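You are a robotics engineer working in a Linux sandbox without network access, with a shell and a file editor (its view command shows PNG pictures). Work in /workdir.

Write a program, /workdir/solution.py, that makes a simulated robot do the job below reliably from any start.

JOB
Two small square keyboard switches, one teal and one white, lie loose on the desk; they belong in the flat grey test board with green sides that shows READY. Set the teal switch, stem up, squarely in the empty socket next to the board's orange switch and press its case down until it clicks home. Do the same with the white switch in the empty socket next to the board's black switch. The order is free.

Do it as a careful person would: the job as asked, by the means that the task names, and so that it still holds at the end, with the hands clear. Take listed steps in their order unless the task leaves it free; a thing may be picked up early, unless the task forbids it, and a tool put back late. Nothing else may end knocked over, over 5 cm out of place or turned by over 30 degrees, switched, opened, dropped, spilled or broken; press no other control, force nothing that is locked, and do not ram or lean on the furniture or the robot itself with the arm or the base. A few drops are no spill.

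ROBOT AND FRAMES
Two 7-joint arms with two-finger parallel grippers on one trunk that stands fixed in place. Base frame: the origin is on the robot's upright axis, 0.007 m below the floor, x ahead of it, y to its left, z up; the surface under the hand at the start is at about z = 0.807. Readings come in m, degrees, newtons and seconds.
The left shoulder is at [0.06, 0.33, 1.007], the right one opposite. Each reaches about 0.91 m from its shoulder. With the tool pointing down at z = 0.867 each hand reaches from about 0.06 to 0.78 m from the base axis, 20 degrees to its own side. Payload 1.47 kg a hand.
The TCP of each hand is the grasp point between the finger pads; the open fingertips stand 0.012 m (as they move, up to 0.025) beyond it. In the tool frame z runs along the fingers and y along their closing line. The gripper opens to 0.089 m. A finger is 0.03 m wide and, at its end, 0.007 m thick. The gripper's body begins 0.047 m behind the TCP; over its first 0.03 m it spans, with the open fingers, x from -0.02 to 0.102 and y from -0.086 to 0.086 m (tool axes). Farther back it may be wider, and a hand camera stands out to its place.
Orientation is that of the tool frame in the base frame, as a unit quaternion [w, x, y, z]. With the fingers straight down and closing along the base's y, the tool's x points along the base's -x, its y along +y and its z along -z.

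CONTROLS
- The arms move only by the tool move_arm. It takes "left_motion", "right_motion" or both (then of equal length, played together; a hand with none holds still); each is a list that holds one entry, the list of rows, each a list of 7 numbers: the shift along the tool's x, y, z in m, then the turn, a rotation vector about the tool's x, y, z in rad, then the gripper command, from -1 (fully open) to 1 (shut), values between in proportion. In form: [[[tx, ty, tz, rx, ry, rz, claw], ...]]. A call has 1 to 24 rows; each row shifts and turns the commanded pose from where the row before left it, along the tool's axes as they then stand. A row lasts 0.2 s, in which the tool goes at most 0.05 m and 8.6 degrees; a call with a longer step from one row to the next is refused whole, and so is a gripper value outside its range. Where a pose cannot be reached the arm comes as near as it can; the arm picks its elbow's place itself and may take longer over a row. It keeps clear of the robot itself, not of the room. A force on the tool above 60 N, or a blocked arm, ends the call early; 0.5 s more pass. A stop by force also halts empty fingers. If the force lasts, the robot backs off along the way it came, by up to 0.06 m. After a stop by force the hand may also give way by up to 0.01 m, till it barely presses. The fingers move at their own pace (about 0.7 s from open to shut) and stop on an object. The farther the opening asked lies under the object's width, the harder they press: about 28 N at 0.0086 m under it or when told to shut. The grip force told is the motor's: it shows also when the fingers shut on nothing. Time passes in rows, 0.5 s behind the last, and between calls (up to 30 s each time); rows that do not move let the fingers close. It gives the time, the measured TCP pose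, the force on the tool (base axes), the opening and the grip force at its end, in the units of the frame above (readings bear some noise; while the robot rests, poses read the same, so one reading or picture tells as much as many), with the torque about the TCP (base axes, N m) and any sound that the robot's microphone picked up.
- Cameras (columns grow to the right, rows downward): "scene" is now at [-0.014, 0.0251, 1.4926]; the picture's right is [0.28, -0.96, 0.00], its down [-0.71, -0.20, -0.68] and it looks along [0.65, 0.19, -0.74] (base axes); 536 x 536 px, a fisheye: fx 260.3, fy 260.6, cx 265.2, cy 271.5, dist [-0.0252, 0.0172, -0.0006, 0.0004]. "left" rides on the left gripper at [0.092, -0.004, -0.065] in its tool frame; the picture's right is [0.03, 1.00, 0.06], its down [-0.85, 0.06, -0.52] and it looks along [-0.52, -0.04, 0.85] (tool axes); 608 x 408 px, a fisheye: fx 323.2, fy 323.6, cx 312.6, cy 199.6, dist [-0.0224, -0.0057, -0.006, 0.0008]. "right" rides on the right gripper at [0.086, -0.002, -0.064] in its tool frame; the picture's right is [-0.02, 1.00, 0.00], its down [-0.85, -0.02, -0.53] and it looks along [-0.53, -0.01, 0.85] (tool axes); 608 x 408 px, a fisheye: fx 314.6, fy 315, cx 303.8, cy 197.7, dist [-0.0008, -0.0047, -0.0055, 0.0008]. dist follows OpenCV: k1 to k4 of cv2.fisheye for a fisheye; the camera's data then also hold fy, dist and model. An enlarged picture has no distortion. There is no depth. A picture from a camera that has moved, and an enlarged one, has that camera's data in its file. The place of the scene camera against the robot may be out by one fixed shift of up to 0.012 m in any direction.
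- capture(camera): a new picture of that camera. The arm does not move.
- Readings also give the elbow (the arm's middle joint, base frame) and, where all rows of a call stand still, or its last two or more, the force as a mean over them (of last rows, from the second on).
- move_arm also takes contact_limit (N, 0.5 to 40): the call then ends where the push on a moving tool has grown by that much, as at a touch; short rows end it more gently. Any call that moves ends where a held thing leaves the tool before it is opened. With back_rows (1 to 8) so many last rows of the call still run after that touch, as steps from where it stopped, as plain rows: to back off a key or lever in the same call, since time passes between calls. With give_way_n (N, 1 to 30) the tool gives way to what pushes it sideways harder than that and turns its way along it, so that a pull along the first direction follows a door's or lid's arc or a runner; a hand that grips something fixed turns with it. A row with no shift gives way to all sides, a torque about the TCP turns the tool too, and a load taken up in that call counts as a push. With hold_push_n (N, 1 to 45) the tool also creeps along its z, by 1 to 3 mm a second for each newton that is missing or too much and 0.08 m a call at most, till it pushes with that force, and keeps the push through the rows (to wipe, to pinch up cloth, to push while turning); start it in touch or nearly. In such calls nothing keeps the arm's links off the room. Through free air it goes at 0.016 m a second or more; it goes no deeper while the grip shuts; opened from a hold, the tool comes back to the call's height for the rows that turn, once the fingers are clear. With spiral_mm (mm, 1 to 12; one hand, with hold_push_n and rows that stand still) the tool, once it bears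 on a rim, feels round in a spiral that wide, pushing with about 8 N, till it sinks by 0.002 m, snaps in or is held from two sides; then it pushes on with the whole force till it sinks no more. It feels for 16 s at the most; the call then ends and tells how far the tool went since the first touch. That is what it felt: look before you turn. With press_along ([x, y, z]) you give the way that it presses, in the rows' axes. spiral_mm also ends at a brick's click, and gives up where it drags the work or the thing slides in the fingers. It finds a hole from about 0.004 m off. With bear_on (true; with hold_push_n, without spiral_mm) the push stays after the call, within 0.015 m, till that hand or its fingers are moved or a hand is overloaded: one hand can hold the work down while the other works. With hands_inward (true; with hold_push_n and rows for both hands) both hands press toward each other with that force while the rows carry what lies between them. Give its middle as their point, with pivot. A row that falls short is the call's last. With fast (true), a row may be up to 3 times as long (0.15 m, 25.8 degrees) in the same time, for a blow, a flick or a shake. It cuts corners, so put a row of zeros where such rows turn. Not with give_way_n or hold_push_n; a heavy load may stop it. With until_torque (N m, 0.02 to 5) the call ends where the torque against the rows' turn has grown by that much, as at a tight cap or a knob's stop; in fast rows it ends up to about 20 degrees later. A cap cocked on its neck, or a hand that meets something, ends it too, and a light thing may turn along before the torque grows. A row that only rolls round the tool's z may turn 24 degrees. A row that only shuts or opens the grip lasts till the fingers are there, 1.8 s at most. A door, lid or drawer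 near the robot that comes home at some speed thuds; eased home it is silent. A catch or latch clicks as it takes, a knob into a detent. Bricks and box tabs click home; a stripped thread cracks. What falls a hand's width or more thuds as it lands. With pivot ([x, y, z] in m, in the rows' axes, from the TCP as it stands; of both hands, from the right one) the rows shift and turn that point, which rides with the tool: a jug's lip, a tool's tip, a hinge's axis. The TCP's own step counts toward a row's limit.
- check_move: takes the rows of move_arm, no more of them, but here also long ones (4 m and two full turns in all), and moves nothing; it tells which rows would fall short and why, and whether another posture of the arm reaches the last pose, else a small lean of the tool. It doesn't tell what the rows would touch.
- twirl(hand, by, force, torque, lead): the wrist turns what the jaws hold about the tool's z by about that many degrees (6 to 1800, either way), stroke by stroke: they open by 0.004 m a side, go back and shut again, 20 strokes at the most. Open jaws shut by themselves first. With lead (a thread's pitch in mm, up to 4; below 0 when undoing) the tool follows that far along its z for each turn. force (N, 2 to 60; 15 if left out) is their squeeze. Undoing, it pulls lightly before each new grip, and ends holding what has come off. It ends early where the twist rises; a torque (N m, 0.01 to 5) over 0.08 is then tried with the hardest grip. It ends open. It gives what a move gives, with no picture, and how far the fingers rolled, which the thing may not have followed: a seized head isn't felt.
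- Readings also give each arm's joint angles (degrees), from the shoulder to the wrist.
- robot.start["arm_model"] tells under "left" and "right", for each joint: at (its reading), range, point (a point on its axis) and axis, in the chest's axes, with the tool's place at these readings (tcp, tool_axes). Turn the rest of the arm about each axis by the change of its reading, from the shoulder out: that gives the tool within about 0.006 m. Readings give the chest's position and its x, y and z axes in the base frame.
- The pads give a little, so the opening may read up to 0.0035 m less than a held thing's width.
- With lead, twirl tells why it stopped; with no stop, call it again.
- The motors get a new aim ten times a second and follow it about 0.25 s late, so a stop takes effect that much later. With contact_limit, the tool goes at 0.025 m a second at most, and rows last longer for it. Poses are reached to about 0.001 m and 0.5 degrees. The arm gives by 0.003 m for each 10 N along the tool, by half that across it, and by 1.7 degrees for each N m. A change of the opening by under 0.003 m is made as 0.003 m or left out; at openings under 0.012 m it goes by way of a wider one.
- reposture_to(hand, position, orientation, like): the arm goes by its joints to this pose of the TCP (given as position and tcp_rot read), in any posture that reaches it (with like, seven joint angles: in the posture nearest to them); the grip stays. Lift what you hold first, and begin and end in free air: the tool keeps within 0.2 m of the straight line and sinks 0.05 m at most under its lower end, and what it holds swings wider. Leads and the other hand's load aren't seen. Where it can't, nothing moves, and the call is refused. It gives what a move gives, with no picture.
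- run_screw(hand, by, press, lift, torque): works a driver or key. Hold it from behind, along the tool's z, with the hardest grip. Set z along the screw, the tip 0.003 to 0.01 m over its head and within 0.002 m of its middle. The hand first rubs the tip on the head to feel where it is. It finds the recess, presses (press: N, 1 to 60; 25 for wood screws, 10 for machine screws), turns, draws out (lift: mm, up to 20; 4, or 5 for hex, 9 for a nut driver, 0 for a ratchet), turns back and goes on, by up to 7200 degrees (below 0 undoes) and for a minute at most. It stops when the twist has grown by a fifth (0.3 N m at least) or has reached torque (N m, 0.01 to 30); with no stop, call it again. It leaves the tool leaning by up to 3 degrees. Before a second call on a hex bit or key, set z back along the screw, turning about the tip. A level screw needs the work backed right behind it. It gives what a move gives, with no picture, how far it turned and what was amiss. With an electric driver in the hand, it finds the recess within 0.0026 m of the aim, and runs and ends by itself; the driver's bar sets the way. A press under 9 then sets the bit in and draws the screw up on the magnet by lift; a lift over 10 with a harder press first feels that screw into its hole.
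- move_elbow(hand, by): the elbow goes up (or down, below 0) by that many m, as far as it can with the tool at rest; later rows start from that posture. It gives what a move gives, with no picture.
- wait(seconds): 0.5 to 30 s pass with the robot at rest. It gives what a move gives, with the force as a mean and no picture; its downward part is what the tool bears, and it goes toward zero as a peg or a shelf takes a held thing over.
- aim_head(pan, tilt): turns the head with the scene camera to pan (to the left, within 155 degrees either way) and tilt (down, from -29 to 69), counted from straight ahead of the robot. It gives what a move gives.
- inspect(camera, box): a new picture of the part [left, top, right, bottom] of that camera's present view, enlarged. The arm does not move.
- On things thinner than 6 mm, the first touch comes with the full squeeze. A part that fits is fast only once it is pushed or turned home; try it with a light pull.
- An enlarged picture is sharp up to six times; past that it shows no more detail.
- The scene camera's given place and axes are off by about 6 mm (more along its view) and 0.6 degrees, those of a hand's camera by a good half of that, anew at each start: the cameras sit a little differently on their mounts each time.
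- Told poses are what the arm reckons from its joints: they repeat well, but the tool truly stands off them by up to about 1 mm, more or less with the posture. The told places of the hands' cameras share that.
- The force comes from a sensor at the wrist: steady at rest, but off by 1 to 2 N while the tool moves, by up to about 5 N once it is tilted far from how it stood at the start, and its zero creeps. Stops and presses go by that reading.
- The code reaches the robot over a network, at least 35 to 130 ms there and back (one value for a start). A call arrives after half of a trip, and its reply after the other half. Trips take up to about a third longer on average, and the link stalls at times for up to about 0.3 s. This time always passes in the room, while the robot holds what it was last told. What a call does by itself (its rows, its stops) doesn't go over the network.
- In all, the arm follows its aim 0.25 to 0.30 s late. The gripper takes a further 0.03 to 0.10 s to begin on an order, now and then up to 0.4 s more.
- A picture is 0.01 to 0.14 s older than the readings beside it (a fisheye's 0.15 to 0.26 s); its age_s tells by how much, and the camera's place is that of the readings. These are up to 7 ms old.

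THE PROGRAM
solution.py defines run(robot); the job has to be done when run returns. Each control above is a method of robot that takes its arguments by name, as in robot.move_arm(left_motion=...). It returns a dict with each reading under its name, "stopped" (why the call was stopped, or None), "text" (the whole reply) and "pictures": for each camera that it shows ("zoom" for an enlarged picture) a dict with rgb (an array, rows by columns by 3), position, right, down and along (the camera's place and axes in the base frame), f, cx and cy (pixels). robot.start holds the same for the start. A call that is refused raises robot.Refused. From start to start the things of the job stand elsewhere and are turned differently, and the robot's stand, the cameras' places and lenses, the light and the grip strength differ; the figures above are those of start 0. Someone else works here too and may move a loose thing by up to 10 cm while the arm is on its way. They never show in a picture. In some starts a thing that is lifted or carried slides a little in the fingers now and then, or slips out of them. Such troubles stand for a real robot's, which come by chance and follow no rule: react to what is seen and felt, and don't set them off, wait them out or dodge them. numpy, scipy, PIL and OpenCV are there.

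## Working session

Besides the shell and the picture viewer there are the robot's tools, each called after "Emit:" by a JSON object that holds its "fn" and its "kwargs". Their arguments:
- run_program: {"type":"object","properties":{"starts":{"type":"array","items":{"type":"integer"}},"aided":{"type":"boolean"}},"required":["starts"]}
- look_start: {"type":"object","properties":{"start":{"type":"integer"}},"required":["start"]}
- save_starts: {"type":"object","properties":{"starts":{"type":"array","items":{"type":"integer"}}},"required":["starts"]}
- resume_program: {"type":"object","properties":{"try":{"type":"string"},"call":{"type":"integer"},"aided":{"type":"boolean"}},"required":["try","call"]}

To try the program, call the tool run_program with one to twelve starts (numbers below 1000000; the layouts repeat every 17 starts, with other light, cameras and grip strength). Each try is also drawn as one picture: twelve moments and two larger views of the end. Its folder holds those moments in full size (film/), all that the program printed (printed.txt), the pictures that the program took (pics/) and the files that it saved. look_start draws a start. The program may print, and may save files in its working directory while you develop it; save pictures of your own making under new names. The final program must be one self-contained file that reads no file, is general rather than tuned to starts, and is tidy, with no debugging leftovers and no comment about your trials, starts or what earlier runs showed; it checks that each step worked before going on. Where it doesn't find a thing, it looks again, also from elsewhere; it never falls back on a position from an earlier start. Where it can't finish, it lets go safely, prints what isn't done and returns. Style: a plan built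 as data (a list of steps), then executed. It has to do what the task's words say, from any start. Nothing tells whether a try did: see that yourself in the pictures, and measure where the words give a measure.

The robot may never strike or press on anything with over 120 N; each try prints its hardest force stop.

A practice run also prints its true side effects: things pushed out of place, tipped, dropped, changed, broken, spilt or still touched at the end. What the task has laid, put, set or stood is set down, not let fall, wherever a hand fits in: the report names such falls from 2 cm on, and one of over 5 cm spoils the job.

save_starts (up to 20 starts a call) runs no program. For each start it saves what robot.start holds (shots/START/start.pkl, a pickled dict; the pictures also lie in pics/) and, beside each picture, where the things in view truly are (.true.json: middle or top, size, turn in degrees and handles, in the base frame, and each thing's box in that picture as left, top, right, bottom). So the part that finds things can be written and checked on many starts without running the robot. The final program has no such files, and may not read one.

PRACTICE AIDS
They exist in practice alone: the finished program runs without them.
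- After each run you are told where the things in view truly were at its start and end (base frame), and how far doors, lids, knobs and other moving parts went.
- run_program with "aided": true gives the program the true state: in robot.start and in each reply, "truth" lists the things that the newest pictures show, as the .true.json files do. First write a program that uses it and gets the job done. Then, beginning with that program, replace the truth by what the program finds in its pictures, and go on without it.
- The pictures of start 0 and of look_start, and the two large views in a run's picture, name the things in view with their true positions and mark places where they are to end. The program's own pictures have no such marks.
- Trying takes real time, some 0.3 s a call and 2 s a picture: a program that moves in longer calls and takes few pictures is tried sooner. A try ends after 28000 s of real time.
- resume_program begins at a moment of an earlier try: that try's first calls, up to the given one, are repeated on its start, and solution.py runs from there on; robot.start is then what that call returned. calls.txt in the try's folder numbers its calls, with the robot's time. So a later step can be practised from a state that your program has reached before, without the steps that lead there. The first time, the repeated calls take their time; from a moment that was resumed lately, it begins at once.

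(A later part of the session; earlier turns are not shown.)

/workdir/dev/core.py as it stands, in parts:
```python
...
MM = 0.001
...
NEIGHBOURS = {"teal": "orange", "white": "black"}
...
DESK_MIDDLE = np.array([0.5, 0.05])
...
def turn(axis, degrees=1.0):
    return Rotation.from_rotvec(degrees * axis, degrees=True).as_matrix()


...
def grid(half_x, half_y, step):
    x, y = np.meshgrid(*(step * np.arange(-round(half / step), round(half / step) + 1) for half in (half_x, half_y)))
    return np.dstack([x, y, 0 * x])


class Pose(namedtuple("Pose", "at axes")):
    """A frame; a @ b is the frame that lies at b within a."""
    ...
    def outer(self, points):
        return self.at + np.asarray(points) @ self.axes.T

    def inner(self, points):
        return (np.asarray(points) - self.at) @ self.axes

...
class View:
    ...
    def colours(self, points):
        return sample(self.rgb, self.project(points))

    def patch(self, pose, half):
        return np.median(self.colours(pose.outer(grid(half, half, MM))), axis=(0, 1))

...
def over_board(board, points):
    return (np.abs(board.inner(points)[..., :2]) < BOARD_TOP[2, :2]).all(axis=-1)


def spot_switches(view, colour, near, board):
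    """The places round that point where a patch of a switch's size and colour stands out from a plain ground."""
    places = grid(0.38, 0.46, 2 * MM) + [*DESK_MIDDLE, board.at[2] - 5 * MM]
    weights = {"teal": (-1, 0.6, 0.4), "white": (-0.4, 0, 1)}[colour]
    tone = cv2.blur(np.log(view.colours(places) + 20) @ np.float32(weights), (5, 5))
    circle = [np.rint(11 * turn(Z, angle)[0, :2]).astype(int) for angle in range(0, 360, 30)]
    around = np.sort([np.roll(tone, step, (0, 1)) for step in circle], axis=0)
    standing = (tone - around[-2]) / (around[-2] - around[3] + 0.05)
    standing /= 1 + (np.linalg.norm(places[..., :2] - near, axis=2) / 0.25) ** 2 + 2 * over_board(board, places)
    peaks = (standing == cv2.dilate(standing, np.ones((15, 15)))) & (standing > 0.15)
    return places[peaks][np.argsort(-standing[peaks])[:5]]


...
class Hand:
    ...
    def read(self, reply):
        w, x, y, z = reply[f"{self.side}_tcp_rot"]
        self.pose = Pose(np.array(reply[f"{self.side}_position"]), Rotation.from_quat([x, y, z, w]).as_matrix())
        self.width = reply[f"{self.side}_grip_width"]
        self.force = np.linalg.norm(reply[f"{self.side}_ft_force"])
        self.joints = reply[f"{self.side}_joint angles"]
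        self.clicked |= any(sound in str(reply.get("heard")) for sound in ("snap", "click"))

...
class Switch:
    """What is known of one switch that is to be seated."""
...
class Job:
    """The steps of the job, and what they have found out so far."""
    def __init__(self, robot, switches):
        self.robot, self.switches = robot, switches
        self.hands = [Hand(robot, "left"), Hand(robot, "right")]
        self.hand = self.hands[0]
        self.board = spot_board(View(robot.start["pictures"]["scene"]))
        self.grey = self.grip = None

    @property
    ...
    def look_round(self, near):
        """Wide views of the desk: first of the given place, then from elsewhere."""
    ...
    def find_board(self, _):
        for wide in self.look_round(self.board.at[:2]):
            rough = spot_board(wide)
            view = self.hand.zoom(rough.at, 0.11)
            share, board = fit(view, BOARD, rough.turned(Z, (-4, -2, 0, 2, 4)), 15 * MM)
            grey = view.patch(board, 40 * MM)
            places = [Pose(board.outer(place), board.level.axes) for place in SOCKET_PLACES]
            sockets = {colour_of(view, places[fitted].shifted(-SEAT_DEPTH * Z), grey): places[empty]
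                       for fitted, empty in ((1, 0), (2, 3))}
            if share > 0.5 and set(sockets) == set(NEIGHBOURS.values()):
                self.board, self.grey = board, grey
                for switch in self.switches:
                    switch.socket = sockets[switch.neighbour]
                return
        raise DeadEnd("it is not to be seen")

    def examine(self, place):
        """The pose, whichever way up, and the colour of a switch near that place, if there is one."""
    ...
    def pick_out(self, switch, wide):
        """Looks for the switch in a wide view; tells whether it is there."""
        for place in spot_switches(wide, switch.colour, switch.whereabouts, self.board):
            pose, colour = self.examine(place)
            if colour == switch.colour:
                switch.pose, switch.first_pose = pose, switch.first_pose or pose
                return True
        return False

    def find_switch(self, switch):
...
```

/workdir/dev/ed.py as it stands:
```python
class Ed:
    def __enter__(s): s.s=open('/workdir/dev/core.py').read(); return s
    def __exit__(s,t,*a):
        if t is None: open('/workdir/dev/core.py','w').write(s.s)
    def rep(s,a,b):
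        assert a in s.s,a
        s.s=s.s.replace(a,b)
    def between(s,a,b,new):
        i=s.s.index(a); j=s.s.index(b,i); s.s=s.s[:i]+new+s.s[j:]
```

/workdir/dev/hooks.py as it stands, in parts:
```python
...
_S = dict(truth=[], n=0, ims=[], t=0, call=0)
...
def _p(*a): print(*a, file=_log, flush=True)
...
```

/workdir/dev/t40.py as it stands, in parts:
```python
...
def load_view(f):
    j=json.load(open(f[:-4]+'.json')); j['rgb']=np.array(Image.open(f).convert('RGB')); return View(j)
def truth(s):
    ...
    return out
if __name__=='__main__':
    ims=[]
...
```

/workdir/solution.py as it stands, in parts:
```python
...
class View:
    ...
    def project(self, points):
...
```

```bash
cd /workdir && cp dev/core.py dev/core_v3.py && python3 - <<'E'
import sys; sys.path.insert(0,'dev')
from ed import Ed
with Ed() as e:
    e.rep('''    weights = {"teal": (-1, 0.6, 0.4), "white": (-0.4, 0, 1)}[colour]
    tone = cv2.blur(np.log(view.colours(places) + 20) @ np.float32(weights), (5, 5))
''','''    weights = {"teal": [(-1, 0.6, 0.4)], "white": [(-0.4, 0, 1), (-1, 0.2, 1)]}[colour]
    tones = cv2.blur(np.log(view.colours(places) + 20), (5, 5)) @ np.float32(weights).T
''')
    e.rep('np.roll(tone, step','np.roll(tones, step')
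    e.rep('standing = (tone - around[-2]) / (around[-2] - around[3] + 0.05)','standing = ((tones - around[-2]) / (around[-2] - around[3] + 0.1)).max(axis=2)')
    e.rep('(standing > 0.15)','(standing > 0.1)')
E
python3 dev/t40.py | tr '\n' ';'
cp dev/core.py solution.py; cat >> solution.py <<'E'


def run(robot):
    robot.start["pictures"] = {c: robot.capture(camera=c)["pictures"][c] for c in ("scene", "left", "right")}
    switches = [Switch(colour, neighbour) for colour, neighbour in NEIGHBOURS.items()]
    job = Job(robot, switches)
    job.find_board(None)
    for s in switches:
        for off in ([0, 0], [0.03, 0.08]):
            near = s.socket.at[:2] + off
            wide = next(job.look_round(near))
            P = spot_switches(wide, s.colour, near, job.board)
            print(s.colour, off, np.round(np.linalg.norm(P[:, :2] - s.socket.at[:2], axis=1), 3))
E
tail -1 runs/028_start114/calls.txt; tail -1 runs/028_start117/calls.txt
```

```text
0 0 [0, 1];3 3 [0, 1];8 8 [0, 1];9 9 [0, 1];10 10 [0, 1];11 11 [0, 1];12 12 [0, 1];13 13 [None, 1];14 14 [0, None];31 14 [0, 1];34 0 [0, 1];35 1 [0, 1];36 2 [0, 1];37 3 [0, 1];38 4 [0, 1];39 5 [0, 1];40 6 [0, 1];43 9 [0, 1];103 1 [1, 0];104 2 [0, 1];105 3 [0, 1];107 5 [0, 1];108 6 [0, 1];109 7 [0, 1];110 8 [0, 1];111 9 [0, 1];112 10 [0, 1];113 11 [0, 1];114 12 [0, 1];115 13 [4, 4];116 14 [0, 0];117 15 [0, 1];118 16 [0, 0];120 1 [0, 0];121 2 [0, 1];122 3 [0, 1];78 99.6 s move_arm
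81 107.2 s move_arm
```

Emit:
{"fn": "resume_program", "kwargs": {"try": "028_start114", "call": 78}}

```text
start 114: the program ran to its end; ended at 125 s after 20 calls; force stops 0; side effects: none; picture: runs/031_start114/film.png
truly, at the start (base frame, m): hot-swap board middle [0.464, -0.083, 0.816], turned 147.0 degrees; hot-swap switch middle [0.439, 0.067, 0.814], turned -94.0 degrees; hot-swap switch middle [0.517, 0.07, 0.814], turned -96.0 degrees; mouse middle [0.592, 0.281, 0.829], turned -105.0 degrees; hot-swap board test button middle [0.427, -0.029, 0.828], slid to -0.0 (shut 0.0, open 0.002); hot-swap switch middle [0.439, -0.085, 0.83], turned 147.0 degrees; hot-swap switch middle [0.473, -0.106, 0.83], turned 147.0 degrees; desk keyboard second control key middle [0.591, 0.428, 0.835], slid to -0.0 (shut 0.0, open 0.004); desk keyboard menu key middle [0.592, 0.452, 0.835], slid to -0.0 (shut 0.0, open 0.004); desk keyboard second shift key middle [0.61, 0.442, 0.835], slid to -0.0 (shut 0.0, open 0.004); desk keyboard enter key middle [0.629, 0.437, 0.835], slid to -0.0 (shut 0.0, open 0.004); desk keyboard backslash key middle [0.648, 0.429, 0.835], slid to -0.0 (shut 0.0, open 0.004); desk keyboard function key middle [0.592, 0.476, 0.835], slid to -0.0 (shut 0.0, open 0.004); desk up button middle [0.239, -0.125, 0.743], slid to -0.0 (shut 0.0, open 0.002); desk down button middle [0.238, -0.154, 0.743], slid to -0.0 (shut 0.0, open 0.002); desk sitting height button middle [0.236, -0.183, 0.743], slid to -0.0 (shut 0.0, open 0.002)
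truly, at the end (base frame, m): hot-swap board middle [0.464, -0.083, 0.816], turned 147.0 degrees; hot-swap board test button middle [0.428, -0.029, 0.828], slid to -0.0 (shut 0.0, open 0.002); hot-swap switch middle [0.406, -0.063, 0.831], turned -33.0 degrees; hot-swap switch middle [0.439, -0.085, 0.831], turned 147.0 degrees; hot-swap switch middle [0.473, -0.106, 0.831], turned 147.0 degrees; hot-swap switch middle [0.506, -0.128, 0.831], turned -34.0 degrees; computer glass door middle [0.482, -0.484, 0.931], turned to 0.0 degrees (shut 0.0, open 100.0); desk up button middle [0.239, -0.125, 0.743], slid to -0.0 (shut 0.0, open 0.002); computer power button middle [0.476, -0.626, 1.066], slid to -0.0 (shut 0.0, open 0.002); desk standing height button middle [0.234, -0.212, 0.743], slid to -0.0 (shut 0.0, open 0.002); desk down button middle [0.238, -0.154, 0.743], slid to -0.0 (shut 0.0, open 0.002); desk sitting height button middle [0.236, -0.183, 0.743], slid to -0.0 (shut 0.0, open 0.002); mouse middle [0.592, 0.281, 0.829], turned -105.0 degrees
truly, parts that move: hot-swap board test button slides from 0 (shut) to 2 (open) mm: -0 at the start, -0 to -0 on the way, -0 at the end; desk keyboard second control key slides from 0 (shut) to 4 (open) mm: -0 at the start, -0 to -0 on the way, -0 at the end; desk keyboard menu key slides from 0 (shut) to 4 (open) mm: -0 at the start, -0 to -0 on the way, -0 at the end; desk keyboard second shift key slides from 0 (shut) to 4 (open) mm: -0 at the start, -0 to -0 on the way, -0 at the end; desk keyboard enter key slides from 0 (shut) to 4 (open) mm: -0 at the start, -0 to -0 on the way, -0 at the end; desk keyboard backslash key slides from 0 (shut) to 4 (open) mm: -0 at the start, -0 to -0 on the way, -0 at the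 end; desk keyboard function key slides from 0 (shut) to 4 (open) mm: -0 at the start, -0 to -0 on the way, -0 at the end; desk up button slides from 0 (shut) to 2 (open) mm: -0 at the start, -0 to -0 on the way, -0 at the end
teal [0, 0] [0.003 0.068 0.354 0.043 0.12 ]
teal [0.03, 0.08] [0.001 0.215 0.065 0.171 0.237]
white [0, 0] [0.123 0.116 0.239 0.271 0.177]
white [0.03, 0.08] [0.124 0.114 0.084 0.272 0.354]
```

```bash
cd /workdir && cp dev/core_v3.py solution.py && ls runs/031_start114/pics | grep png | tr '\n' ' ' && cat > dev/t43.py <<'E'
import sys
sys.path.insert(0,'dev')
from t40 import *
import core_v3, core
board,_=truth(114)
W=[f for f in sorted(glob.glob('runs/031_start114/pics/*_left.png'))][-5:]
white=np.array([0.406,-0.063,0.831])
ims=[]
for f in W:
    v=load_view(f); im=np.uint8(v.rgb[...,::-1]).copy()
    for m,col,r in ((core_v3,(0,0,255),12),(core,(255,0,0),15)):
        P=m.spot_switches(v,'white',white[:2],board)
        print(f,m.__name__,np.round(np.linalg.norm(P[:,:2]-white[:2],axis=1),3))
        for p in v.project(P): cv2.circle(im,tuple(int(x) for x in p),r,col,1)
    ims.append(im)
ims.append(ims[0]*0)
cv2.imwrite('dev/a.png',np.vstack([np.hstack(ims[:3]),np.hstack(ims[3:])]))
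E
python3 dev/t43.py
```

```text
096_scene.png 097_left.png 098_right.png 103_zoom.png 104_left.png 106_zoom.png 109_left.png 111_left.png 113_left.png 118_left.png runs/031_start114/pics/104_left.png core_v3 [0.111 0.165 0.29  0.118 0.217]
runs/031_start114/pics/104_left.png core [0.118 0.111 0.22  0.091 0.286]
runs/031_start114/pics/109_left.png core_v3 [0.2   0.111 0.291 0.339 0.23 ]
runs/031_start114/pics/109_left.png core [0.2   0.119 0.291 0.111 0.23 ]
runs/031_start114/pics/111_left.png core_v3 [0.287 0.234 0.111 0.114 0.21 ]
runs/031_start114/pics/111_left.png core [0.116 0.287 0.11  0.234 0.088]
runs/031_start114/pics/113_left.png core_v3 [0.109 0.26  0.114 0.238 0.215]
runs/031_start114/pics/113_left.png core [0.115 0.109 0.26  0.237 0.176]
runs/031_start114/pics/118_left.png core_v3 [0.106 0.118 0.269 0.003 0.346]
runs/031_start114/pics/118_left.png core [0.117 0.106 0.086 0.269 0.006]
```

View /workdir/dev/a.png

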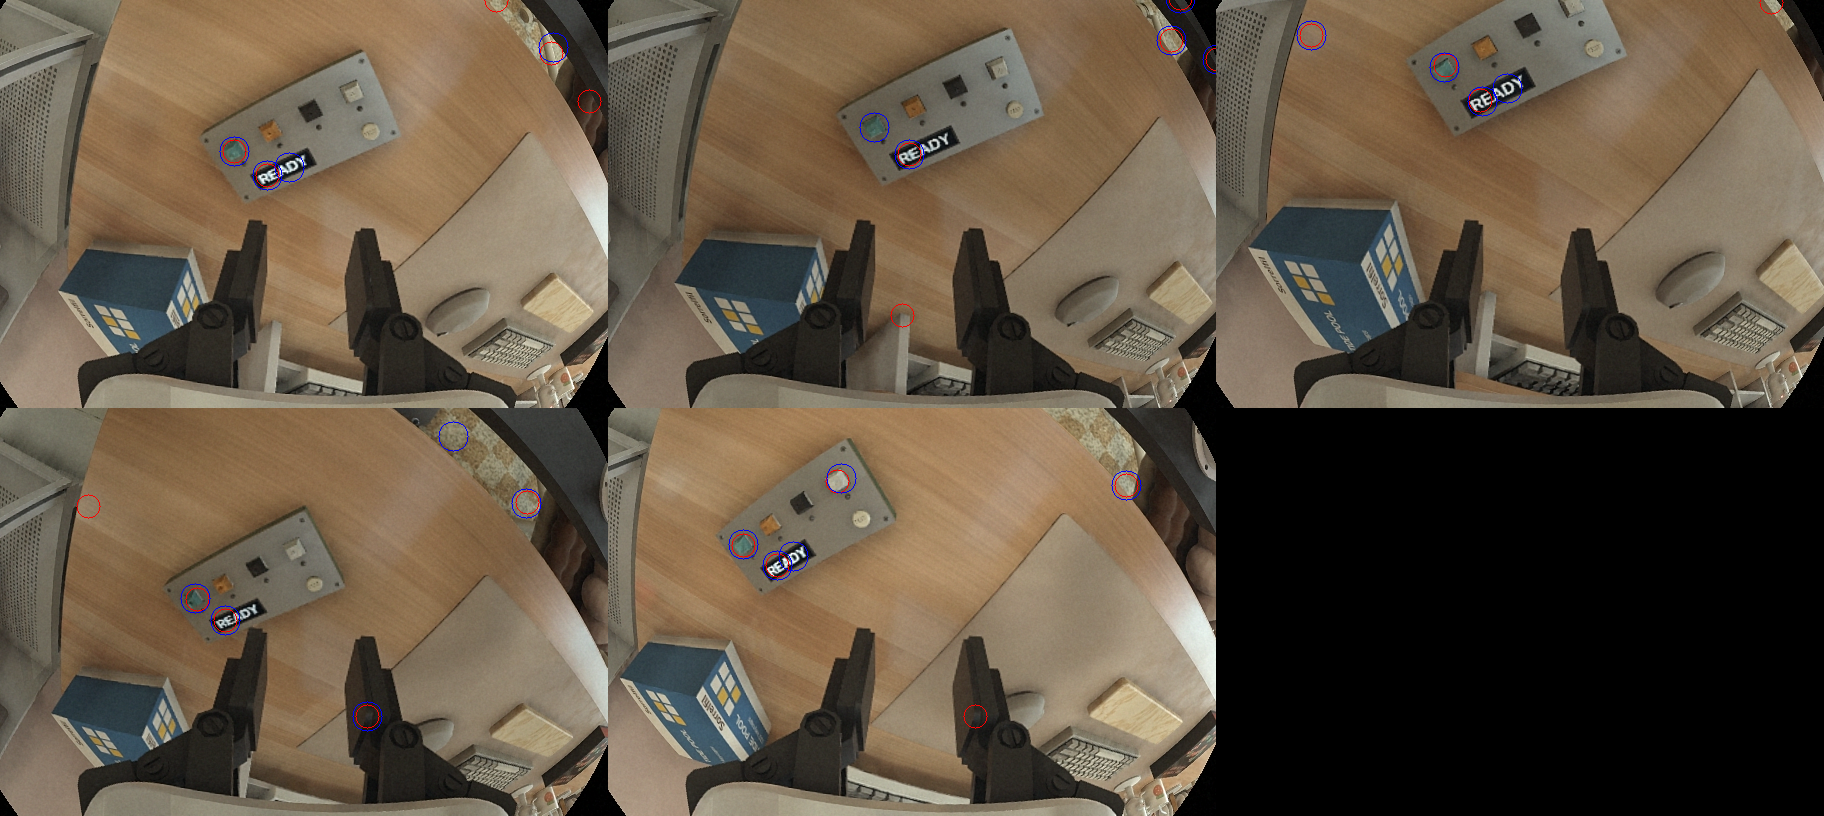

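```bash
cd /workdir && cat > dev/t44.py <<'E'
import sys
sys.path.insert(0,'dev')
from t40 import *
np.set_printoptions(precision=2,suppress=True,linewidth=200,sign=' ',floatmode='fixed')
B=np.array([[1/3,1/3,1/3],[1,0,-1],[-.5,1,-.5]])
def data2():
    seen=set(); out=[]
    for D in sorted(glob.glob('runs/0[012]*'))[::-1]:
        s=int(D.split('start')[1])
        if s in seen: continue
        W=sorted(glob.glob(D+'/pics/*_left.png'))
        if len(W)<3: continue
        board,sw=truth(s)
        if board is None or len(sw)!=2: continue
        v=load_view(W[2])
        if abs(v.camera.at[2]-1.085)>0.02: continue
        seen.add(s)
        c=[np.log(v.patch(Pose(p,np.eye(3)),5*MM)+20)@[-1,1,0] for p in sw]
        i=int(np.argmax(c))
        if s in (115,14,13): i=int(np.argmax([p[0] for p in sw]))
        out.append((s,v,board,{'teal':sw[i],'white':sw[1-i]},load_view(W[1]).patch(board,40*MM)))
    return sorted(out,key=lambda d:d[0])
if __name__=='__main__':
    A=[]
    for s,v,board,sw,grey in data2():
        row=[]
        for c,w in (('teal',[-1,.6,.4]),('white',[-.6,0,1])):
            L=cv2.blur(np.log((v.colours(grid(.016,.016,2*MM)+sw[c])+20)/(grey+20)),(5,5))
            sc=(L@w); sc[L.mean(axis=2)<-0.5]=-9
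            row+=list(B@L.reshape(-1,3)[sc.argmax()])
        row+=list(B@np.log((v.patch(Pose(sw['white'],np.eye(3)),30*MM)+20)/(grey+20)))
        row+=list(B@np.log((v.patch(Pose(sw['white']+[.04,.13,0],np.eye(3)),20*MM)+20)/(grey+20)))
        row+=list(B@np.log((v.patch(board,40*MM)+20)/(grey+20)))
        A.append(row)
    A=np.array(A)
    print('teal | white | desk | mat | board in this view')
    for q in (0,10,50,90,100): print(q,*np.percentile(A,q,axis=0).reshape(-1,3))
    board,_=truth(114)
    W=sorted(glob.glob('runs/031_start114/pics/*_left.png'))[-5:]
    grey=load_view(W[0]).patch(board,40*MM)
    for f in W:
        v=load_view(f)
        r=[]
        for p in ([0.406,-0.063,0.831],[0.428,-0.029,0.828],board.outer([-.03,-.026,0])):
            L=cv2.blur(np.log((v.colours(grid(.010,.010,2*MM)+p)+20)/(grey+20)),(5,5))[2:-2,2:-2]
            r.append(B@L.reshape(-1,3)[L[...,2].argmax()])
        print(*r)
E
python3 dev/t44.py
```

```text
teal | white | desk | mat | board in this view
0 [-0.80 -0.44  0.01] [ 0.16 -0.12 -0.00] [-0.02  0.10 -0.02] [-0.80 -0.08 -0.02] [-0.20 -0.11 -0.01]
10 [-0.21 -0.38  0.12] [ 0.20 -0.10  0.00] [ 0.04  0.16 -0.01] [-0.18  0.02 -0.01] [-0.08 -0.06 -0.00]
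50 [-0.10 -0.31  0.17] [ 0.30 -0.04  0.01] [ 0.13  0.22  0.01] [ 0.05  0.10 -0.00] [ 0.00  0.00  0.01]
90 [-0.05 -0.26  0.19] [ 0.34 -0.00  0.02] [ 0.24  0.31  0.03] [ 0.18  0.13  0.02] [ 0.11  0.03  0.01]
100 [ 0.07 -0.05  0.20] [ 0.40  0.02  0.02] [ 0.32  0.38  0.06] [ 0.25  0.14  0.03] [ 0.35  0.32  0.02]
[ 0.23 -0.04  0.01] [ 0.21 -0.08  0.01] [ 0.15 -0.28 -0.00]
[ 0.13 -0.15  0.00] [ 0.12 -0.13  0.00] [-0.02 -0.26  0.00]
[ 0.22 -0.10  0.01] [ 0.18 -0.10  0.01] [-0.05 -0.24 -0.01]
[ 0.16 -0.04  0.01] [ 0.14  0.05  0.03] [ 0.02 -0.25  0.00]
[ 0.35 -0.05  0.01] [ 0.35  0.05  0.04] [ 0.30 -0.25 -0.01]
```

```bash
cd /workdir && cat dev/build.sh dev/hooks.py; for i in 3 4; do echo "--- x$i"; cat dev/x$i.py; done; cat dev/v.sh
```

```text
cd /workdir && cat dev/core.py dev/hooks.py $1 > solution.py


# ======== development hooks
import pickle as _pk, sys as _sys
np.set_printoptions(suppress=True, precision=1, linewidth=200)
_S = dict(truth=[], n=0, ims=[], t=0, call=0)
_log = open('log.txt', 'w')
def _p(*a): print(*a, file=_log, flush=True)
class _Robot:
    def __init__(s, r):
        s.r = r; s.start = r.start; s.Refused = r.Refused
        for c in ('left', 'right', 'scene'):
            if c not in s.start['pictures']: s.start['pictures'][c] = r.capture(camera=c)['pictures'][c]
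    def __getattr__(s, name):
        def call(**k):
            r = getattr(s.r, name)(**k); _S['call'] += 1
            if r.get('truth'): _S['truth'] = r['truth']
            pass
            if name == 'inspect': _S['pic'] = r['pictures']['zoom']
            if name in ('move_arm', 'reposture_to'):
                h = k.get('hand') or ('left' if 'left_motion' in k else 'right'); _S['t'] = r['time']
                _p('   ', _S['call'], h[0], len(k.get(h + '_motion', [[]])[0]), 'CL' if 'contact_limit' in k else '', r['time'], r[h + '_position'], 'F', r[h + '_ft_force'], 'w', r[h + '_grip_width'], r[h + '_grip_force'], 'J', [round(j) for j in r[h + '_joint angles']], (r['stopped'] or '')[:90], r.get('heard', ''))
            return r
        return call
_fit = fit
def fit(view, shape, guesses, reach, *a, **k):
    share, pose = _fit(view, shape, guesses, reach, *a, **k)
    name = next((n for n, v in globals().items() if v is shape), 'FINGERS'); err = ''
    T = _S['truth']; sw = [t for t in T if t['name'] == 'hot-swap switch']; bo = [t for t in T if t['name'] == 'hot-swap board']
    if 'SWITCH' in name and sw:
        c = pose.outer(.0082 * Z); t = min(sw, key=lambda t: np.linalg.norm(c - t['centre']))
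        err = f"err {(c - t['centre']) * 1000} yaw {(pose.yaw - t['yaw'] + 45) % 90 - 45:.1f} truetilt {t['tilt']}"
    elif name in ('BOARD', 'SOCKET') and bo:
        B = Pose(np.array(bo[0]['centre']) + .01 * Z, turn(Z, bo[0]['yaw']))
        c = B.at if name == 'BOARD' else min(B.outer(SOCKET_PLACES), key=lambda p: np.linalg.norm(p - pose.at))
        err = f"err {(pose.at - c) * 1000} yaw {(pose.yaw - B.yaw + 45) % 90 - 45:.1f}"
    g = guesses[len(guesses) // 2]
    _p(f"  fit{_S['n']} {name} {share:.2f} at {pose.at * 1000} yaw {pose.yaw:.1f} tilt {pose.tilt:.1f} d {g.inner(pose.at) * 1000} {twist(g.axes.T @ pose.axes)} {err}")
    im = np.uint8(view.rgb).copy()
    for p, q in view.trace(shape, pose)[1]:
        cv2.line(im, tuple(np.int32((p * .7 + q * .3) * 16)), tuple(np.int32((p * .3 + q * .7) * 16)), (255, 0, 255), 1, cv2.LINE_AA, 4)
    cv2.putText(im, f"{_S['n']} {name} {share:.2f}", (5, 24), 0, .8, (255, 255, 0), 2)
    cv2.imwrite(f"fit{_S['n']:03d}.jpg", im[..., ::-1])
    _pk.dump(dict(name=name, pic=_S['pic'], camera=tuple(view.camera), guesses=[tuple(g) for g in guesses], reach=reach, a=a, k=k, pose=tuple(pose), share=share, truth=T), open(f"fit{_S['n']:03d}.pkl", 'wb'))
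    _S['n'] += 1
    return share, pose
_ad = Job.adopt
def _adopt(self, way, switch):
    if way:
        a, b = way.start @ way.grip.inverse, way.goal @ way.grip.inverse
        _p(f"  WAY {way.hand.side} cost {self.cost(way, switch):.0f} effort {way.effort:.0f} from {a.at * 1000} yaw {a.yaw:.0f} tilt {a.tilt:.0f} to {b.at * 1000} yaw {b.yaw:.0f} tilt {b.tilt:.0f}; switch tilt {way.start.tilt:.0f} -> {way.goal.tilt:.0f}")
    return _ad(self, way, switch)
Job.adopt = _adopt
_bp = build_plan
def build_plan(*a):
    def wrap(st):
        def act(job, sw):
            _p('STEP', st.title)
            try: return st.action(job, sw)
            except Exception as e: _p('SETBACK', st.title, e); raise
        return st._replace(action=act)
    return [wrap(st) for st in _bp(*a)]
_run = run
def run(robot):
    _run(_Robot(robot)); print('time', _S['t'], 'fits', _S['n'])
--- x3

_si = Job.set_in
_drops = {}
TRIES = 14
def _set_in(self, switch):
    n = _drops[switch.colour] = _drops.get(switch.colour, 0) + 1
    if n > 3: return _si(self, switch)
    rng = np.random.default_rng(int(abs(self.robot.start['left_position'][0]) * 1e4) * 10 + n + 5 * (switch.colour == 'white'))
    self.carry_over(switch.pose)
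    B = self.board.level
    for _ in range(1000):
        if n == 1:
            p = rng.uniform([-.1, -.058, 0], [.1, .058, 0]); ok = (abs(p[0]) > .092 or abs(p[1]) > .05) and (B.outer(p) - B.at)[0] > 0
        elif n == 2:
            p = rng.uniform([-.05, -.01, 0], [.05, .03, 0]); ok = True
        else:
            p = B.inner(switch.socket.at) + rng.uniform(-.006, .006, 3); ok = True
        if ok: break
    lean = rng.uniform(-50, 0) if n < 3 else 0
    place = Pose(B.outer(p), turn(Z, rng.uniform(20, 110)) @ turn(Y, -lean))
    _p('DROP', n, p * 1000, lean)
    self.carry_over(place)
    self.hand.move(self.hand.aim, 0.03)
    self.hand.move(self.hand.aim, 0)
    raise Setback('dropped on purpose')
Job.set_in = _set_in
--- x4

_puc = Hand.press_until_click
def _press_until_click(self):
    if self.opening == 0: return self.clicked
    return _puc(self)
Hand.press_until_click = _press_until_click
grep -v "FINGERS\|BOARD" /workdir/runs/$1/log.txt | sed -e 's/ d \[[^]]*\] \[[^]]*\]//' -e 's/stopped in row//' -e 's/(left hand): the//' | cut -c1-${3:-175} | sed -n ${2:-1,200}p
```

```bash
cd /workdir && cat > dev/t45.py <<'E'
import sys
sys.path.insert(0,'dev')
from t44 import *
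DATA=[]
def add(s,v,board,near,p,on):
    places = grid(0.38, 0.46, 2 * MM) + [*DESK_MIDDLE, board.at[2] - 5 * MM]
    L=cv2.blur(np.log(v.colours(places)+20),(5,5))
    prior=1 + (np.linalg.norm(places[..., :2] - near, axis=2) / 0.25) ** 2 + 2 * over_board(board, places)*(not on)
    DATA.append((on,places,L,np.float32(prior),p))
for s,v,board,sw,g in data2(): add(s,v,board,DESK_MIDDLE,sw['white'],False)
board,_=truth(114); white=np.array([0.406,-0.063,0.831])
for f in sorted(glob.glob('runs/031_start114/pics/*_left.png'))[-5:]: add(0,load_view(f),board,white[:2]+.02,white,True)
def ev(w,floor,rad=11):
    circle = [np.rint(rad * turn(Z, angle)[0, :2]).astype(int) for angle in range(0, 360, 30)]
    R={True:[],False:[]};S=[]
    for on,places,L,prior,p in DATA:
        tone=L@np.float32(w).T
        around=np.sort([np.roll(tone,st,(0,1)) for st in circle],axis=0)
        st=np.float32(((tone-around[-2])/(around[-2]-around[3]+floor)).max(axis=2)/prior)
        pk=(st==cv2.dilate(st,np.ones((15,15))))&(st>0.02)
        P=places[pk];V=st[pk]
        me=np.linalg.norm(P[:,:2]-p[:2],axis=1)<0.02
        m=V[me].max() if me.any() else 0
        R[on].append(int((V>m).sum()))
        if on: S.append(m)
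    print(w,floor,rad,'desk',sorted(R[False])[::-1][:10],'board',R[True],np.array(S),flush=True)
for rad in (11,9):
  for w in ([(0,0,1)],[(0,0,1),(-.8,0,1)],[(0,0,1.3),(-.8,0,1)],[(0,0,1),(-.5,-.6,1.3)]): ev(w,0.1,rad)
E
python3 dev/t45.py
```

```text
[(0, 0, 1)] 0.1 11 desk [25, 16, 12, 6, 5, 4, 2, 1, 1, 1] board [11, 22, 186, 1, 1] [ 0.28  0.19  0.00  0.83  1.81]
[(0, 0, 1), (-0.8, 0, 1)] 0.1 11 desk [7, 3, 2, 1, 1, 1, 1, 1, 1, 1] board [15, 27, 227, 3, 3] [ 0.28  0.19  0.00  0.83  1.81]
[(0, 0, 1.3), (-0.8, 0, 1)] 0.1 11 desk [9, 3, 2, 2, 1, 1, 1, 1, 1, 1] board [14, 30, 232, 2, 1] [ 0.30  0.20  0.00  0.95  2.09]
[(0, 0, 1), (-0.5, -0.6, 1.3)] 0.1 11 desk [8, 4, 2, 2, 2, 1, 1, 1, 1, 1] board [14, 27, 244, 3, 2] [ 0.28  0.19  0.00  0.83  1.81]
[(0, 0, 1)] 0.1 9 desk [19, 16, 13, 9, 1, 0, 0, 0, 0, 0] board [229, 54, 99, 3, 1] [ 0.00  0.13  0.06  0.62  1.46]
[(0, 0, 1), (-0.8, 0, 1)] 0.1 9 desk [6, 4, 1, 1, 1, 1, 1, 1, 1, 1] board [279, 64, 92, 4, 3] [ 0.00  0.13  0.08  0.62  1.46]
[(0, 0, 1.3), (-0.8, 0, 1)] 0.1 9 desk [8, 8, 1, 1, 1, 1, 1, 1, 1, 1] board [286, 68, 100, 4, 3] [ 0.00  0.14  0.08  0.71  1.67]
[(0, 0, 1), (-0.5, -0.6, 1.3)] 0.1 9 desk [7, 5, 1, 1, 1, 1, 1, 1, 1, 1] board [286, 66, 82, 4, 3] [ 0.00  0.13  0.08  0.62  1.46]
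```

```bash
cd /workdir && python3 - <<'E'
import sys; sys.path.insert(0,'dev')
from ed import Ed
with Ed() as e:
    e.rep('''def spot_switches(view, colour, near, board):
    """The places round that point where a patch of a switch's size and colour stands out from a plain ground."""
    places = grid(0.38, 0.46, 2 * MM) + [*DESK_MIDDLE, board.at[2] - 5 * MM]
''','''def spot_switches(view, colour, near, board, before=None):
    """The places round that point where a patch of a switch's size and colour stands out from a plain ground.

    Given an earlier view, whatever that showed already counts as plain ground.
    """
    places = grid(0.38, 0.46, 2 * MM) + [*DESK_MIDDLE, board.at[2] - 5 * MM]
    shades = np.log((view.colours(places) + 20) / (before.colours(places) + 20 if before else 1))
''')
    e.rep('cv2.blur(np.log(view.colours(places) + 20), (5, 5)) @','cv2.blur(shades, (5, 5)) @')
    e.rep('''        self.grey = self.grip = None
''','''        self.board_views = []
        self.grey = self.grip = None
''')
    e.rep('''                self.board, self.grey = board, grey
''','''                self.board, self.grey = board, grey
                self.board_views.append(view)
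''')
    e.rep('''        """Looks for the switch in a wide view; tells whether it is there."""
        for place in spot_switches(wide, switch.colour, switch.whereabouts, self.board):
            pose, colour = self.examine(place)
            if colour == switch.colour:
                switch.pose, switch.first_pose = pose, switch.first_pose or pose
                return True
        return False
''','''        """Looks for the switch in a wide view, then among what is new at the board; tells whether it is there."""
        for view, before in ((wide, None), (self.board_views[-1], self.board_views[0])):
            for place in spot_switches(view, switch.colour, switch.whereabouts, self.board, before):
                pose, colour = self.examine(place)
                if colour == switch.colour:
                    switch.pose, switch.first_pose = pose, switch.first_pose or pose
                    return True
        return False
''')
s=open('dev/x3.py').read()
s=s.replace("if n > 3: return","if n > 3 or switch.colour == 'teal': return").replace("rng.uniform([-.05, -.01, 0], [.05, .03, 0])","rng.uniform([.025, -.01, 0], [.075, .035, 0])").replace("lean = rng.uniform(-50, 0) if n < 3 else 0","lean = rng.uniform(-25, 0) if n < 3 else 0")
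s+='''
_ss = spot_switches
def spot_switches(view, colour, near, board, before=None):
    P = _ss(view, colour, near, board, before)
    _p('  SPOT', colour, 'change' if before else 'wide', np.rint(board.inner(P)[:, :2] * 1000).tolist())
    if before is None and _S.get('job') and len(_S['job'].board_views) > 1:
        V = _S['job'].board_views
        _p('  (would change', np.rint(board.inner(_ss(V[-1], colour, near, board, V[0]))[:, :2] * 1000).tolist())
        _p('  (truth', [np.rint(board.inner(t['centre']) * 1000).tolist() for t in _S['truth'] if t['name'] == 'hot-swap switch'])
    return P
_fb = Job.find_board
def _find_board(self, _):
    _S['job'] = self
    return _fb(self, _)
Job.find_board = _find_board
'''
open('dev/x7.py','w').write(s)
E
sh dev/build.sh dev/x7.py
```

```text
(no output)
```

Emit:
{"fn": "run_program", "kwargs": {"starts": [114,117,111], "aided": true}}

```text
start 114: the program ran to its end; ended at 279 s after 193 calls; force stops 0; side effects: none; picture: runs/032_start114/film.png
truly, at the start (base frame, m): hot-swap board middle [0.464, -0.083, 0.816], turned 147.0 degrees; hot-swap switch middle [0.439, 0.067, 0.814], turned -94.0 degrees; hot-swap switch middle [0.517, 0.07, 0.814], turned -96.0 degrees; mouse middle [0.592, 0.281, 0.829], turned -105.0 degrees; hot-swap board test button middle [0.427, -0.029, 0.828], slid to -0.0 (shut 0.0, open 0.002); hot-swap switch middle [0.439, -0.085, 0.83], turned 147.0 degrees; hot-swap switch middle [0.473, -0.106, 0.83], turned 147.0 degrees; desk keyboard second control key middle [0.591, 0.428, 0.835], slid to -0.0 (shut 0.0, open 0.004); desk keyboard menu key middle [0.592, 0.452, 0.835], slid to -0.0 (shut 0.0, open 0.004); desk keyboard second shift key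 middle [0.61, 0.442, 0.835], slid to -0.0 (shut 0.0, open 0.004); desk keyboard enter key middle [0.629, 0.437, 0.835], slid to -0.0 (shut 0.0, open 0.004); desk keyboard backslash key middle [0.648, 0.429, 0.835], slid to -0.0 (shut 0.0, open 0.004); desk keyboard function key middle [0.592, 0.476, 0.835], slid to -0.0 (shut 0.0, open 0.004); desk up button middle [0.239, -0.125, 0.743], slid to -0.0 (shut 0.0, open 0.002); desk down button middle [0.238, -0.154, 0.743], slid to -0.0 (shut 0.0, open 0.002); desk sitting height button middle [0.236, -0.183, 0.743], slid to -0.0 (shut 0.0, open 0.002)
truly, at the end (base frame, m): hot-swap board middle [0.466, -0.082, 0.816], turned 147.0 degrees; computer glass door middle [0.482, -0.484, 0.931], turned to 0.0 degrees (shut 0.0, open 100.0); computer power button middle [0.476, -0.626, 1.066], slid to -0.0 (shut 0.0, open 0.002); desk standing height button middle [0.234, -0.212, 0.743], slid to -0.0 (shut 0.0, open 0.002); desk sitting height button middle [0.236, -0.183, 0.743], slid to -0.0 (shut 0.0, open 0.002); desk down button middle [0.238, -0.154, 0.743], slid to -0.0 (shut 0.0, open 0.002); hot-swap switch middle [0.441, -0.084, 0.831], turned 147.0 degrees; hot-swap switch middle [0.407, -0.063, 0.831], turned 57.0 degrees; hot-swap switch middle [0.474, -0.106, 0.831], turned 147.0 degrees; hot-swap switch middle [0.508, -0.127, 0.831], turned -33.0 degrees; desk up button middle [0.239, -0.125, 0.743], slid to -0.0 (shut 0.0, open 0.002); mouse middle [0.592, 0.281, 0.829], turned -105.0 degrees; desk keyboard second control key middle [0.591, 0.428, 0.835], slid to -0.0 (shut 0.0, open 0.004); wrist rest middle [0.492, 0.561, 0.818], turned -91.0 degrees; desk keyboard menu key middle [0.592, 0.452, 0.835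], slid to -0.0 (shut 0.0, open 0.004); hot-swap board test button middle [0.429, -0.029, 0.828], slid to -0.0 (shut 0.0, open 0.002)
truly, parts that move: hot-swap board test button slides from 0 (shut) to 2 (open) mm: -0 at the start, -0 to -0 on the way, -0 at the end; desk keyboard second control key slides from 0 (shut) to 4 (open) mm: -0 at the start, -0 to -0 on the way, -0 at the end; desk keyboard menu key slides from 0 (shut) to 4 (open) mm: -0 at the start, -0 to -0 on the way, -0 at the end; desk keyboard second shift key slides from 0 (shut) to 4 (open) mm: -0 at the start, -0 to -0 on the way, -0 at the end; desk keyboard enter key slides from 0 (shut) to 4 (open) mm: -0 at the start, -0 to -0 on the way, -0 at the end; desk keyboard backslash key slides from 0 (shut) to 4 (open) mm: -0 at the start, -0 to -0 on the way, -0 at the end; desk keyboard function key slides from 0 (shut) to 4 (open) mm: -0 at the start, -0 to -0 on the way, -0 at the end; desk up button slides from 0 (shut) to 2 (open) mm: -0 at the start, -0 to -0 on the way, -0 at the end
Could not set the white switch in its socket: dropped on purpose
Could not set the white switch in its socket: dropped on purpose
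Could not set the white switch in its socket: the arm does not reach
Done: seating the teal switch next to the orange one.
Done: seating the white switch next to the black one.
time 279.1 fits 39

start 117: the program ran to its end; ended at 588 s after 310 calls; force stops 0; side effects: none; picture: runs/032_start117/film.png
truly, at the start (base frame, m): hot-swap board middle [0.433, -0.04, 0.805], turned 53.0 degrees; hot-swap switch middle [0.409, -0.047, 0.82], turned 53.0 degrees; hot-swap switch middle [0.434, -0.015, 0.82], turned 53.0 degrees; hot-swap board test button middle [0.49, -0.007, 0.817], slid to -0.0 (shut 0.0, open 0.002); hot-swap switch middle [0.451, 0.137, 0.803], turned -92.0 degrees; hot-swap switch middle [0.542, 0.135, 0.803], turned -80.0 degrees; desk down button middle [0.285, -0.112, 0.732], slid to -0.0 (shut 0.0, open 0.002); mouse middle [0.581, 0.365, 0.818], turned -98.0 degrees; mouse scroll wheel middle [0.61, 0.354, 0.825], turned to 0.0 degrees (shut 0.0, open 360.0); computer glass door middle [0.569, -0.408, 0.92], turned to 0.0 degrees (shut 0.0, open 100.0); desk keyboard second control key middle [0.561, 0.511, 0.825], slid to -0.0 (shut 0.0, open 0.004); desk keyboard menu key middle [0.558, 0.534, 0.825], slid to -0.0 (shut 0.0, open 0.004); desk keyboard second shift key middle [0.578, 0.527, 0.824], slid to -0.0 (shut 0.0, open 0.004); desk keyboard enter key middle [0.598, 0.524, 0.824], slid to -0.0 (shut 0.0, open 0.004); desk keyboard backslash key middle [0.617, 0.519, 0.824], slid to -0.0 (shut 0.0, open 0.004); desk keyboard function key middle [0.556, 0.558, 0.825], slid to -0.0 (shut 0.0, open 0.004)
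truly, at the end (base frame, m): hot-swap board middle [0.434, -0.039, 0.805], turned 52.0 degrees; computer glass door middle [0.569, -0.408, 0.92], turned to 0.0 degrees (shut 0.0, open 100.0); hot-swap switch middle [0.386, -0.078, 0.82], turned -38.0 degrees; desk standing height button middle [0.289, -0.17, 0.732], slid to -0.0 (shut 0.0, open 0.002); desk sitting height button middle [0.287, -0.141, 0.732], slid to -0.0 (shut 0.0, open 0.002); mouse middle [0.581, 0.365, 0.818], turned -98.0 degrees; hot-swap switch middle [0.41, -0.046, 0.82], turned 52.0 degrees; desk down button middle [0.285, -0.112, 0.732], slid to -0.0 (shut 0.0, open 0.002); desk keyboard second control key middle [0.561, 0.511, 0.825], slid to -0.0 (shut 0.0, open 0.004); desk up button middle [0.283, -0.083, 0.732], slid to -0.0 (shut 0.0, open 0.002); desk keyboard menu key middle [0.558, 0.534, 0.825], slid to -0.0 (shut 0.0, open 0.004); hot-swap switch middle [0.434, -0.014, 0.82], turned 52.0 degrees; wrist rest middle [0.446, 0.63, 0.807], turned -84.0 degrees; desk keyboard second shift key middle [0.578, 0.527, 0.824], slid to -0.0 (shut 0.0, open 0.004); desk keyboard function key middle [0.556, 0.558, 0.825], slid to -0.0 (shut 0.0, open 0.004); hot-swap switch middle [0.459, 0.017, 0.82], turned -127.0 degrees
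truly, parts that move: hot-swap board test button slides from 0 (shut) to 2 (open) mm: -0 at the start, -0 to -0 on the way, -0 at the end; desk down button slides from 0 (shut) to 2 (open) mm: -0 at the start, -0 to -0 on the way, -0 at the end; mouse scroll wheel turns from 0 (shut) to 360 (open) degrees: 0 at the start, 0 to 0 on the way, 0 at the end; computer glass door turns from 0 (shut) to 100 (open) degrees: 0 at the start, 0 to 0 on the way, 0 at the end; desk keyboard second control key slides from 0 (shut) to 4 (open) mm: -0 at the start, -0 to -0 on the way, -0 at the end; desk keyboard menu key slides from 0 (shut) to 4 (open) mm: -0 at the start, -0 to -0 on the way, -0 at the end; desk keyboard second shift key slides from 0 (shut) to 4 (open) mm: -0 at the start, -0 to -0 on the way, -0 at the end; desk keyboard enter key slides from 0 (shut) to 4 (open) mm: -0 at the start, -0 to -0 on the way, -0 at the end
Could not set the white switch in its socket: dropped on purpose
Could not set the white switch in its socket: dropped on purpose
Could not set the white switch in its socket: dropped on purpose
Done: seating the teal switch next to the orange one.
Done: seating the white switch next to the black one.
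time 587.5 fits 110

start 111: the program ran to its end; ended at 396 s after 210 calls; force stops 0; side effects: none; picture: runs/032_start111/film.png
truly, at the start (base frame, m): hot-swap board middle [0.492, 0.014, 0.804], turned -8.0 degrees; hot-swap board test button middle [0.548, -0.019, 0.816], slid to -0.0 (shut 0.0, open 0.002); hot-swap switch middle [0.474, 0.031, 0.819], turned -8.0 degrees; hot-swap switch middle [0.514, 0.026, 0.819], turned -8.0 degrees; hot-swap switch middle [0.478, 0.094, 0.802], turned -87.0 degrees; hot-swap switch middle [0.577, 0.109, 0.802], turned -85.0 degrees; desk up button middle [0.292, -0.104, 0.731], slid to -0.0 (shut 0.0, open 0.002); desk down button middle [0.291, -0.133, 0.731], slid to -0.0 (shut 0.0, open 0.002); desk sitting height button middle [0.291, -0.162, 0.731], slid to -0.0 (shut 0.0, open 0.002); desk standing height button middle [0.291, -0.191, 0.731], slid to -0.0 (shut 0.0, open 0.002); mouse middle [0.623, 0.32, 0.817], turned -102.0 degrees; computer glass door middle [0.552, -0.45, 0.919], turned to 0.0 degrees (shut 0.0, open 100.0); desk keyboard second control key middle [0.614, 0.467, 0.824], slid to -0.0 (shut 0.0, open 0.004); keycap box middle [0.842, -0.071, 0.848], turned -138.0 degrees; desk keyboard menu key middle [0.614, 0.49, 0.824], slid to -0.0 (shut 0.0, open 0.004); desk keyboard second shift key middle [0.633, 0.481, 0.823], slid to -0.0 (shut 0.0, open 0.004)
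truly, at the end (base frame, m): hot-swap board middle [0.493, 0.013, 0.804], turned -8.0 degrees; computer glass door middle [0.552, -0.45, 0.919], turned to 0.0 degrees (shut 0.0, open 100.0); desk standing height button middle [0.291, -0.191, 0.731], slid to -0.0 (shut 0.0, open 0.002); desk sitting height button middle [0.291, -0.162, 0.731], slid to -0.0 (shut 0.0, open 0.002); desk down button middle [0.291, -0.133, 0.731], slid to -0.0 (shut 0.0, open 0.002); desk up button middle [0.292, -0.104, 0.731], slid to -0.0 (shut 0.0, open 0.002); hot-swap switch middle [0.436, 0.037, 0.819], turned -98.0 degrees; mouse middle [0.623, 0.32, 0.817], turned -102.0 degrees; desk keyboard second control key middle [0.614, 0.467, 0.824], slid to -0.0 (shut 0.0, open 0.004); hot-swap switch middle [0.476, 0.031, 0.819], turned -8.0 degrees; wrist rest middle [0.509, 0.594, 0.806], turned -88.0 degrees; desk keyboard menu key middle [0.614, 0.49, 0.824], slid to -0.0 (shut 0.0, open 0.004)
truly, parts that move: hot-swap board test button slides from 0 (shut) to 2 (open) mm: -0 at the start, -0 to -0 on the way, -0 at the end; desk up button slides from 0 (shut) to 2 (open) mm: -0 at the start, -0 to -0 on the way, -0 at the end; desk down button slides from 0 (shut) to 2 (open) mm: -0 at the start, -0 to -0 on the way, -0 at the end; desk sitting height button slides from 0 (shut) to 2 (open) mm: -0 at the start, -0 to -0 on the way, -0 at the end; desk standing height button slides from 0 (shut) to 2 (open) mm: -0 at the start, -0 to -0 on the way, -0 at the end; computer glass door turns from 0 (shut) to 100 (open) degrees: 0 at the start, 0 to 0 on the way, 0 at the end; desk keyboard second control key slides from 0 (shut) to 4 (open) mm: -0 at the start, -0 to -0 on the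 way, -0 at the end; desk keyboard menu key slides from 0 (shut) to 4 (open) mm: -0 at the start, -0 to -0 on the way, -0 at the end
Could not set the white switch in its socket: it slipped out of the fingers
Could not set the white switch in its socket: dropped on purpose
Could not set the white switch in its socket: dropped on purpose
Done: seating the teal switch next to the orange one.
Done: seating the white switch next to the black one.
time 395.8 fits 79
```

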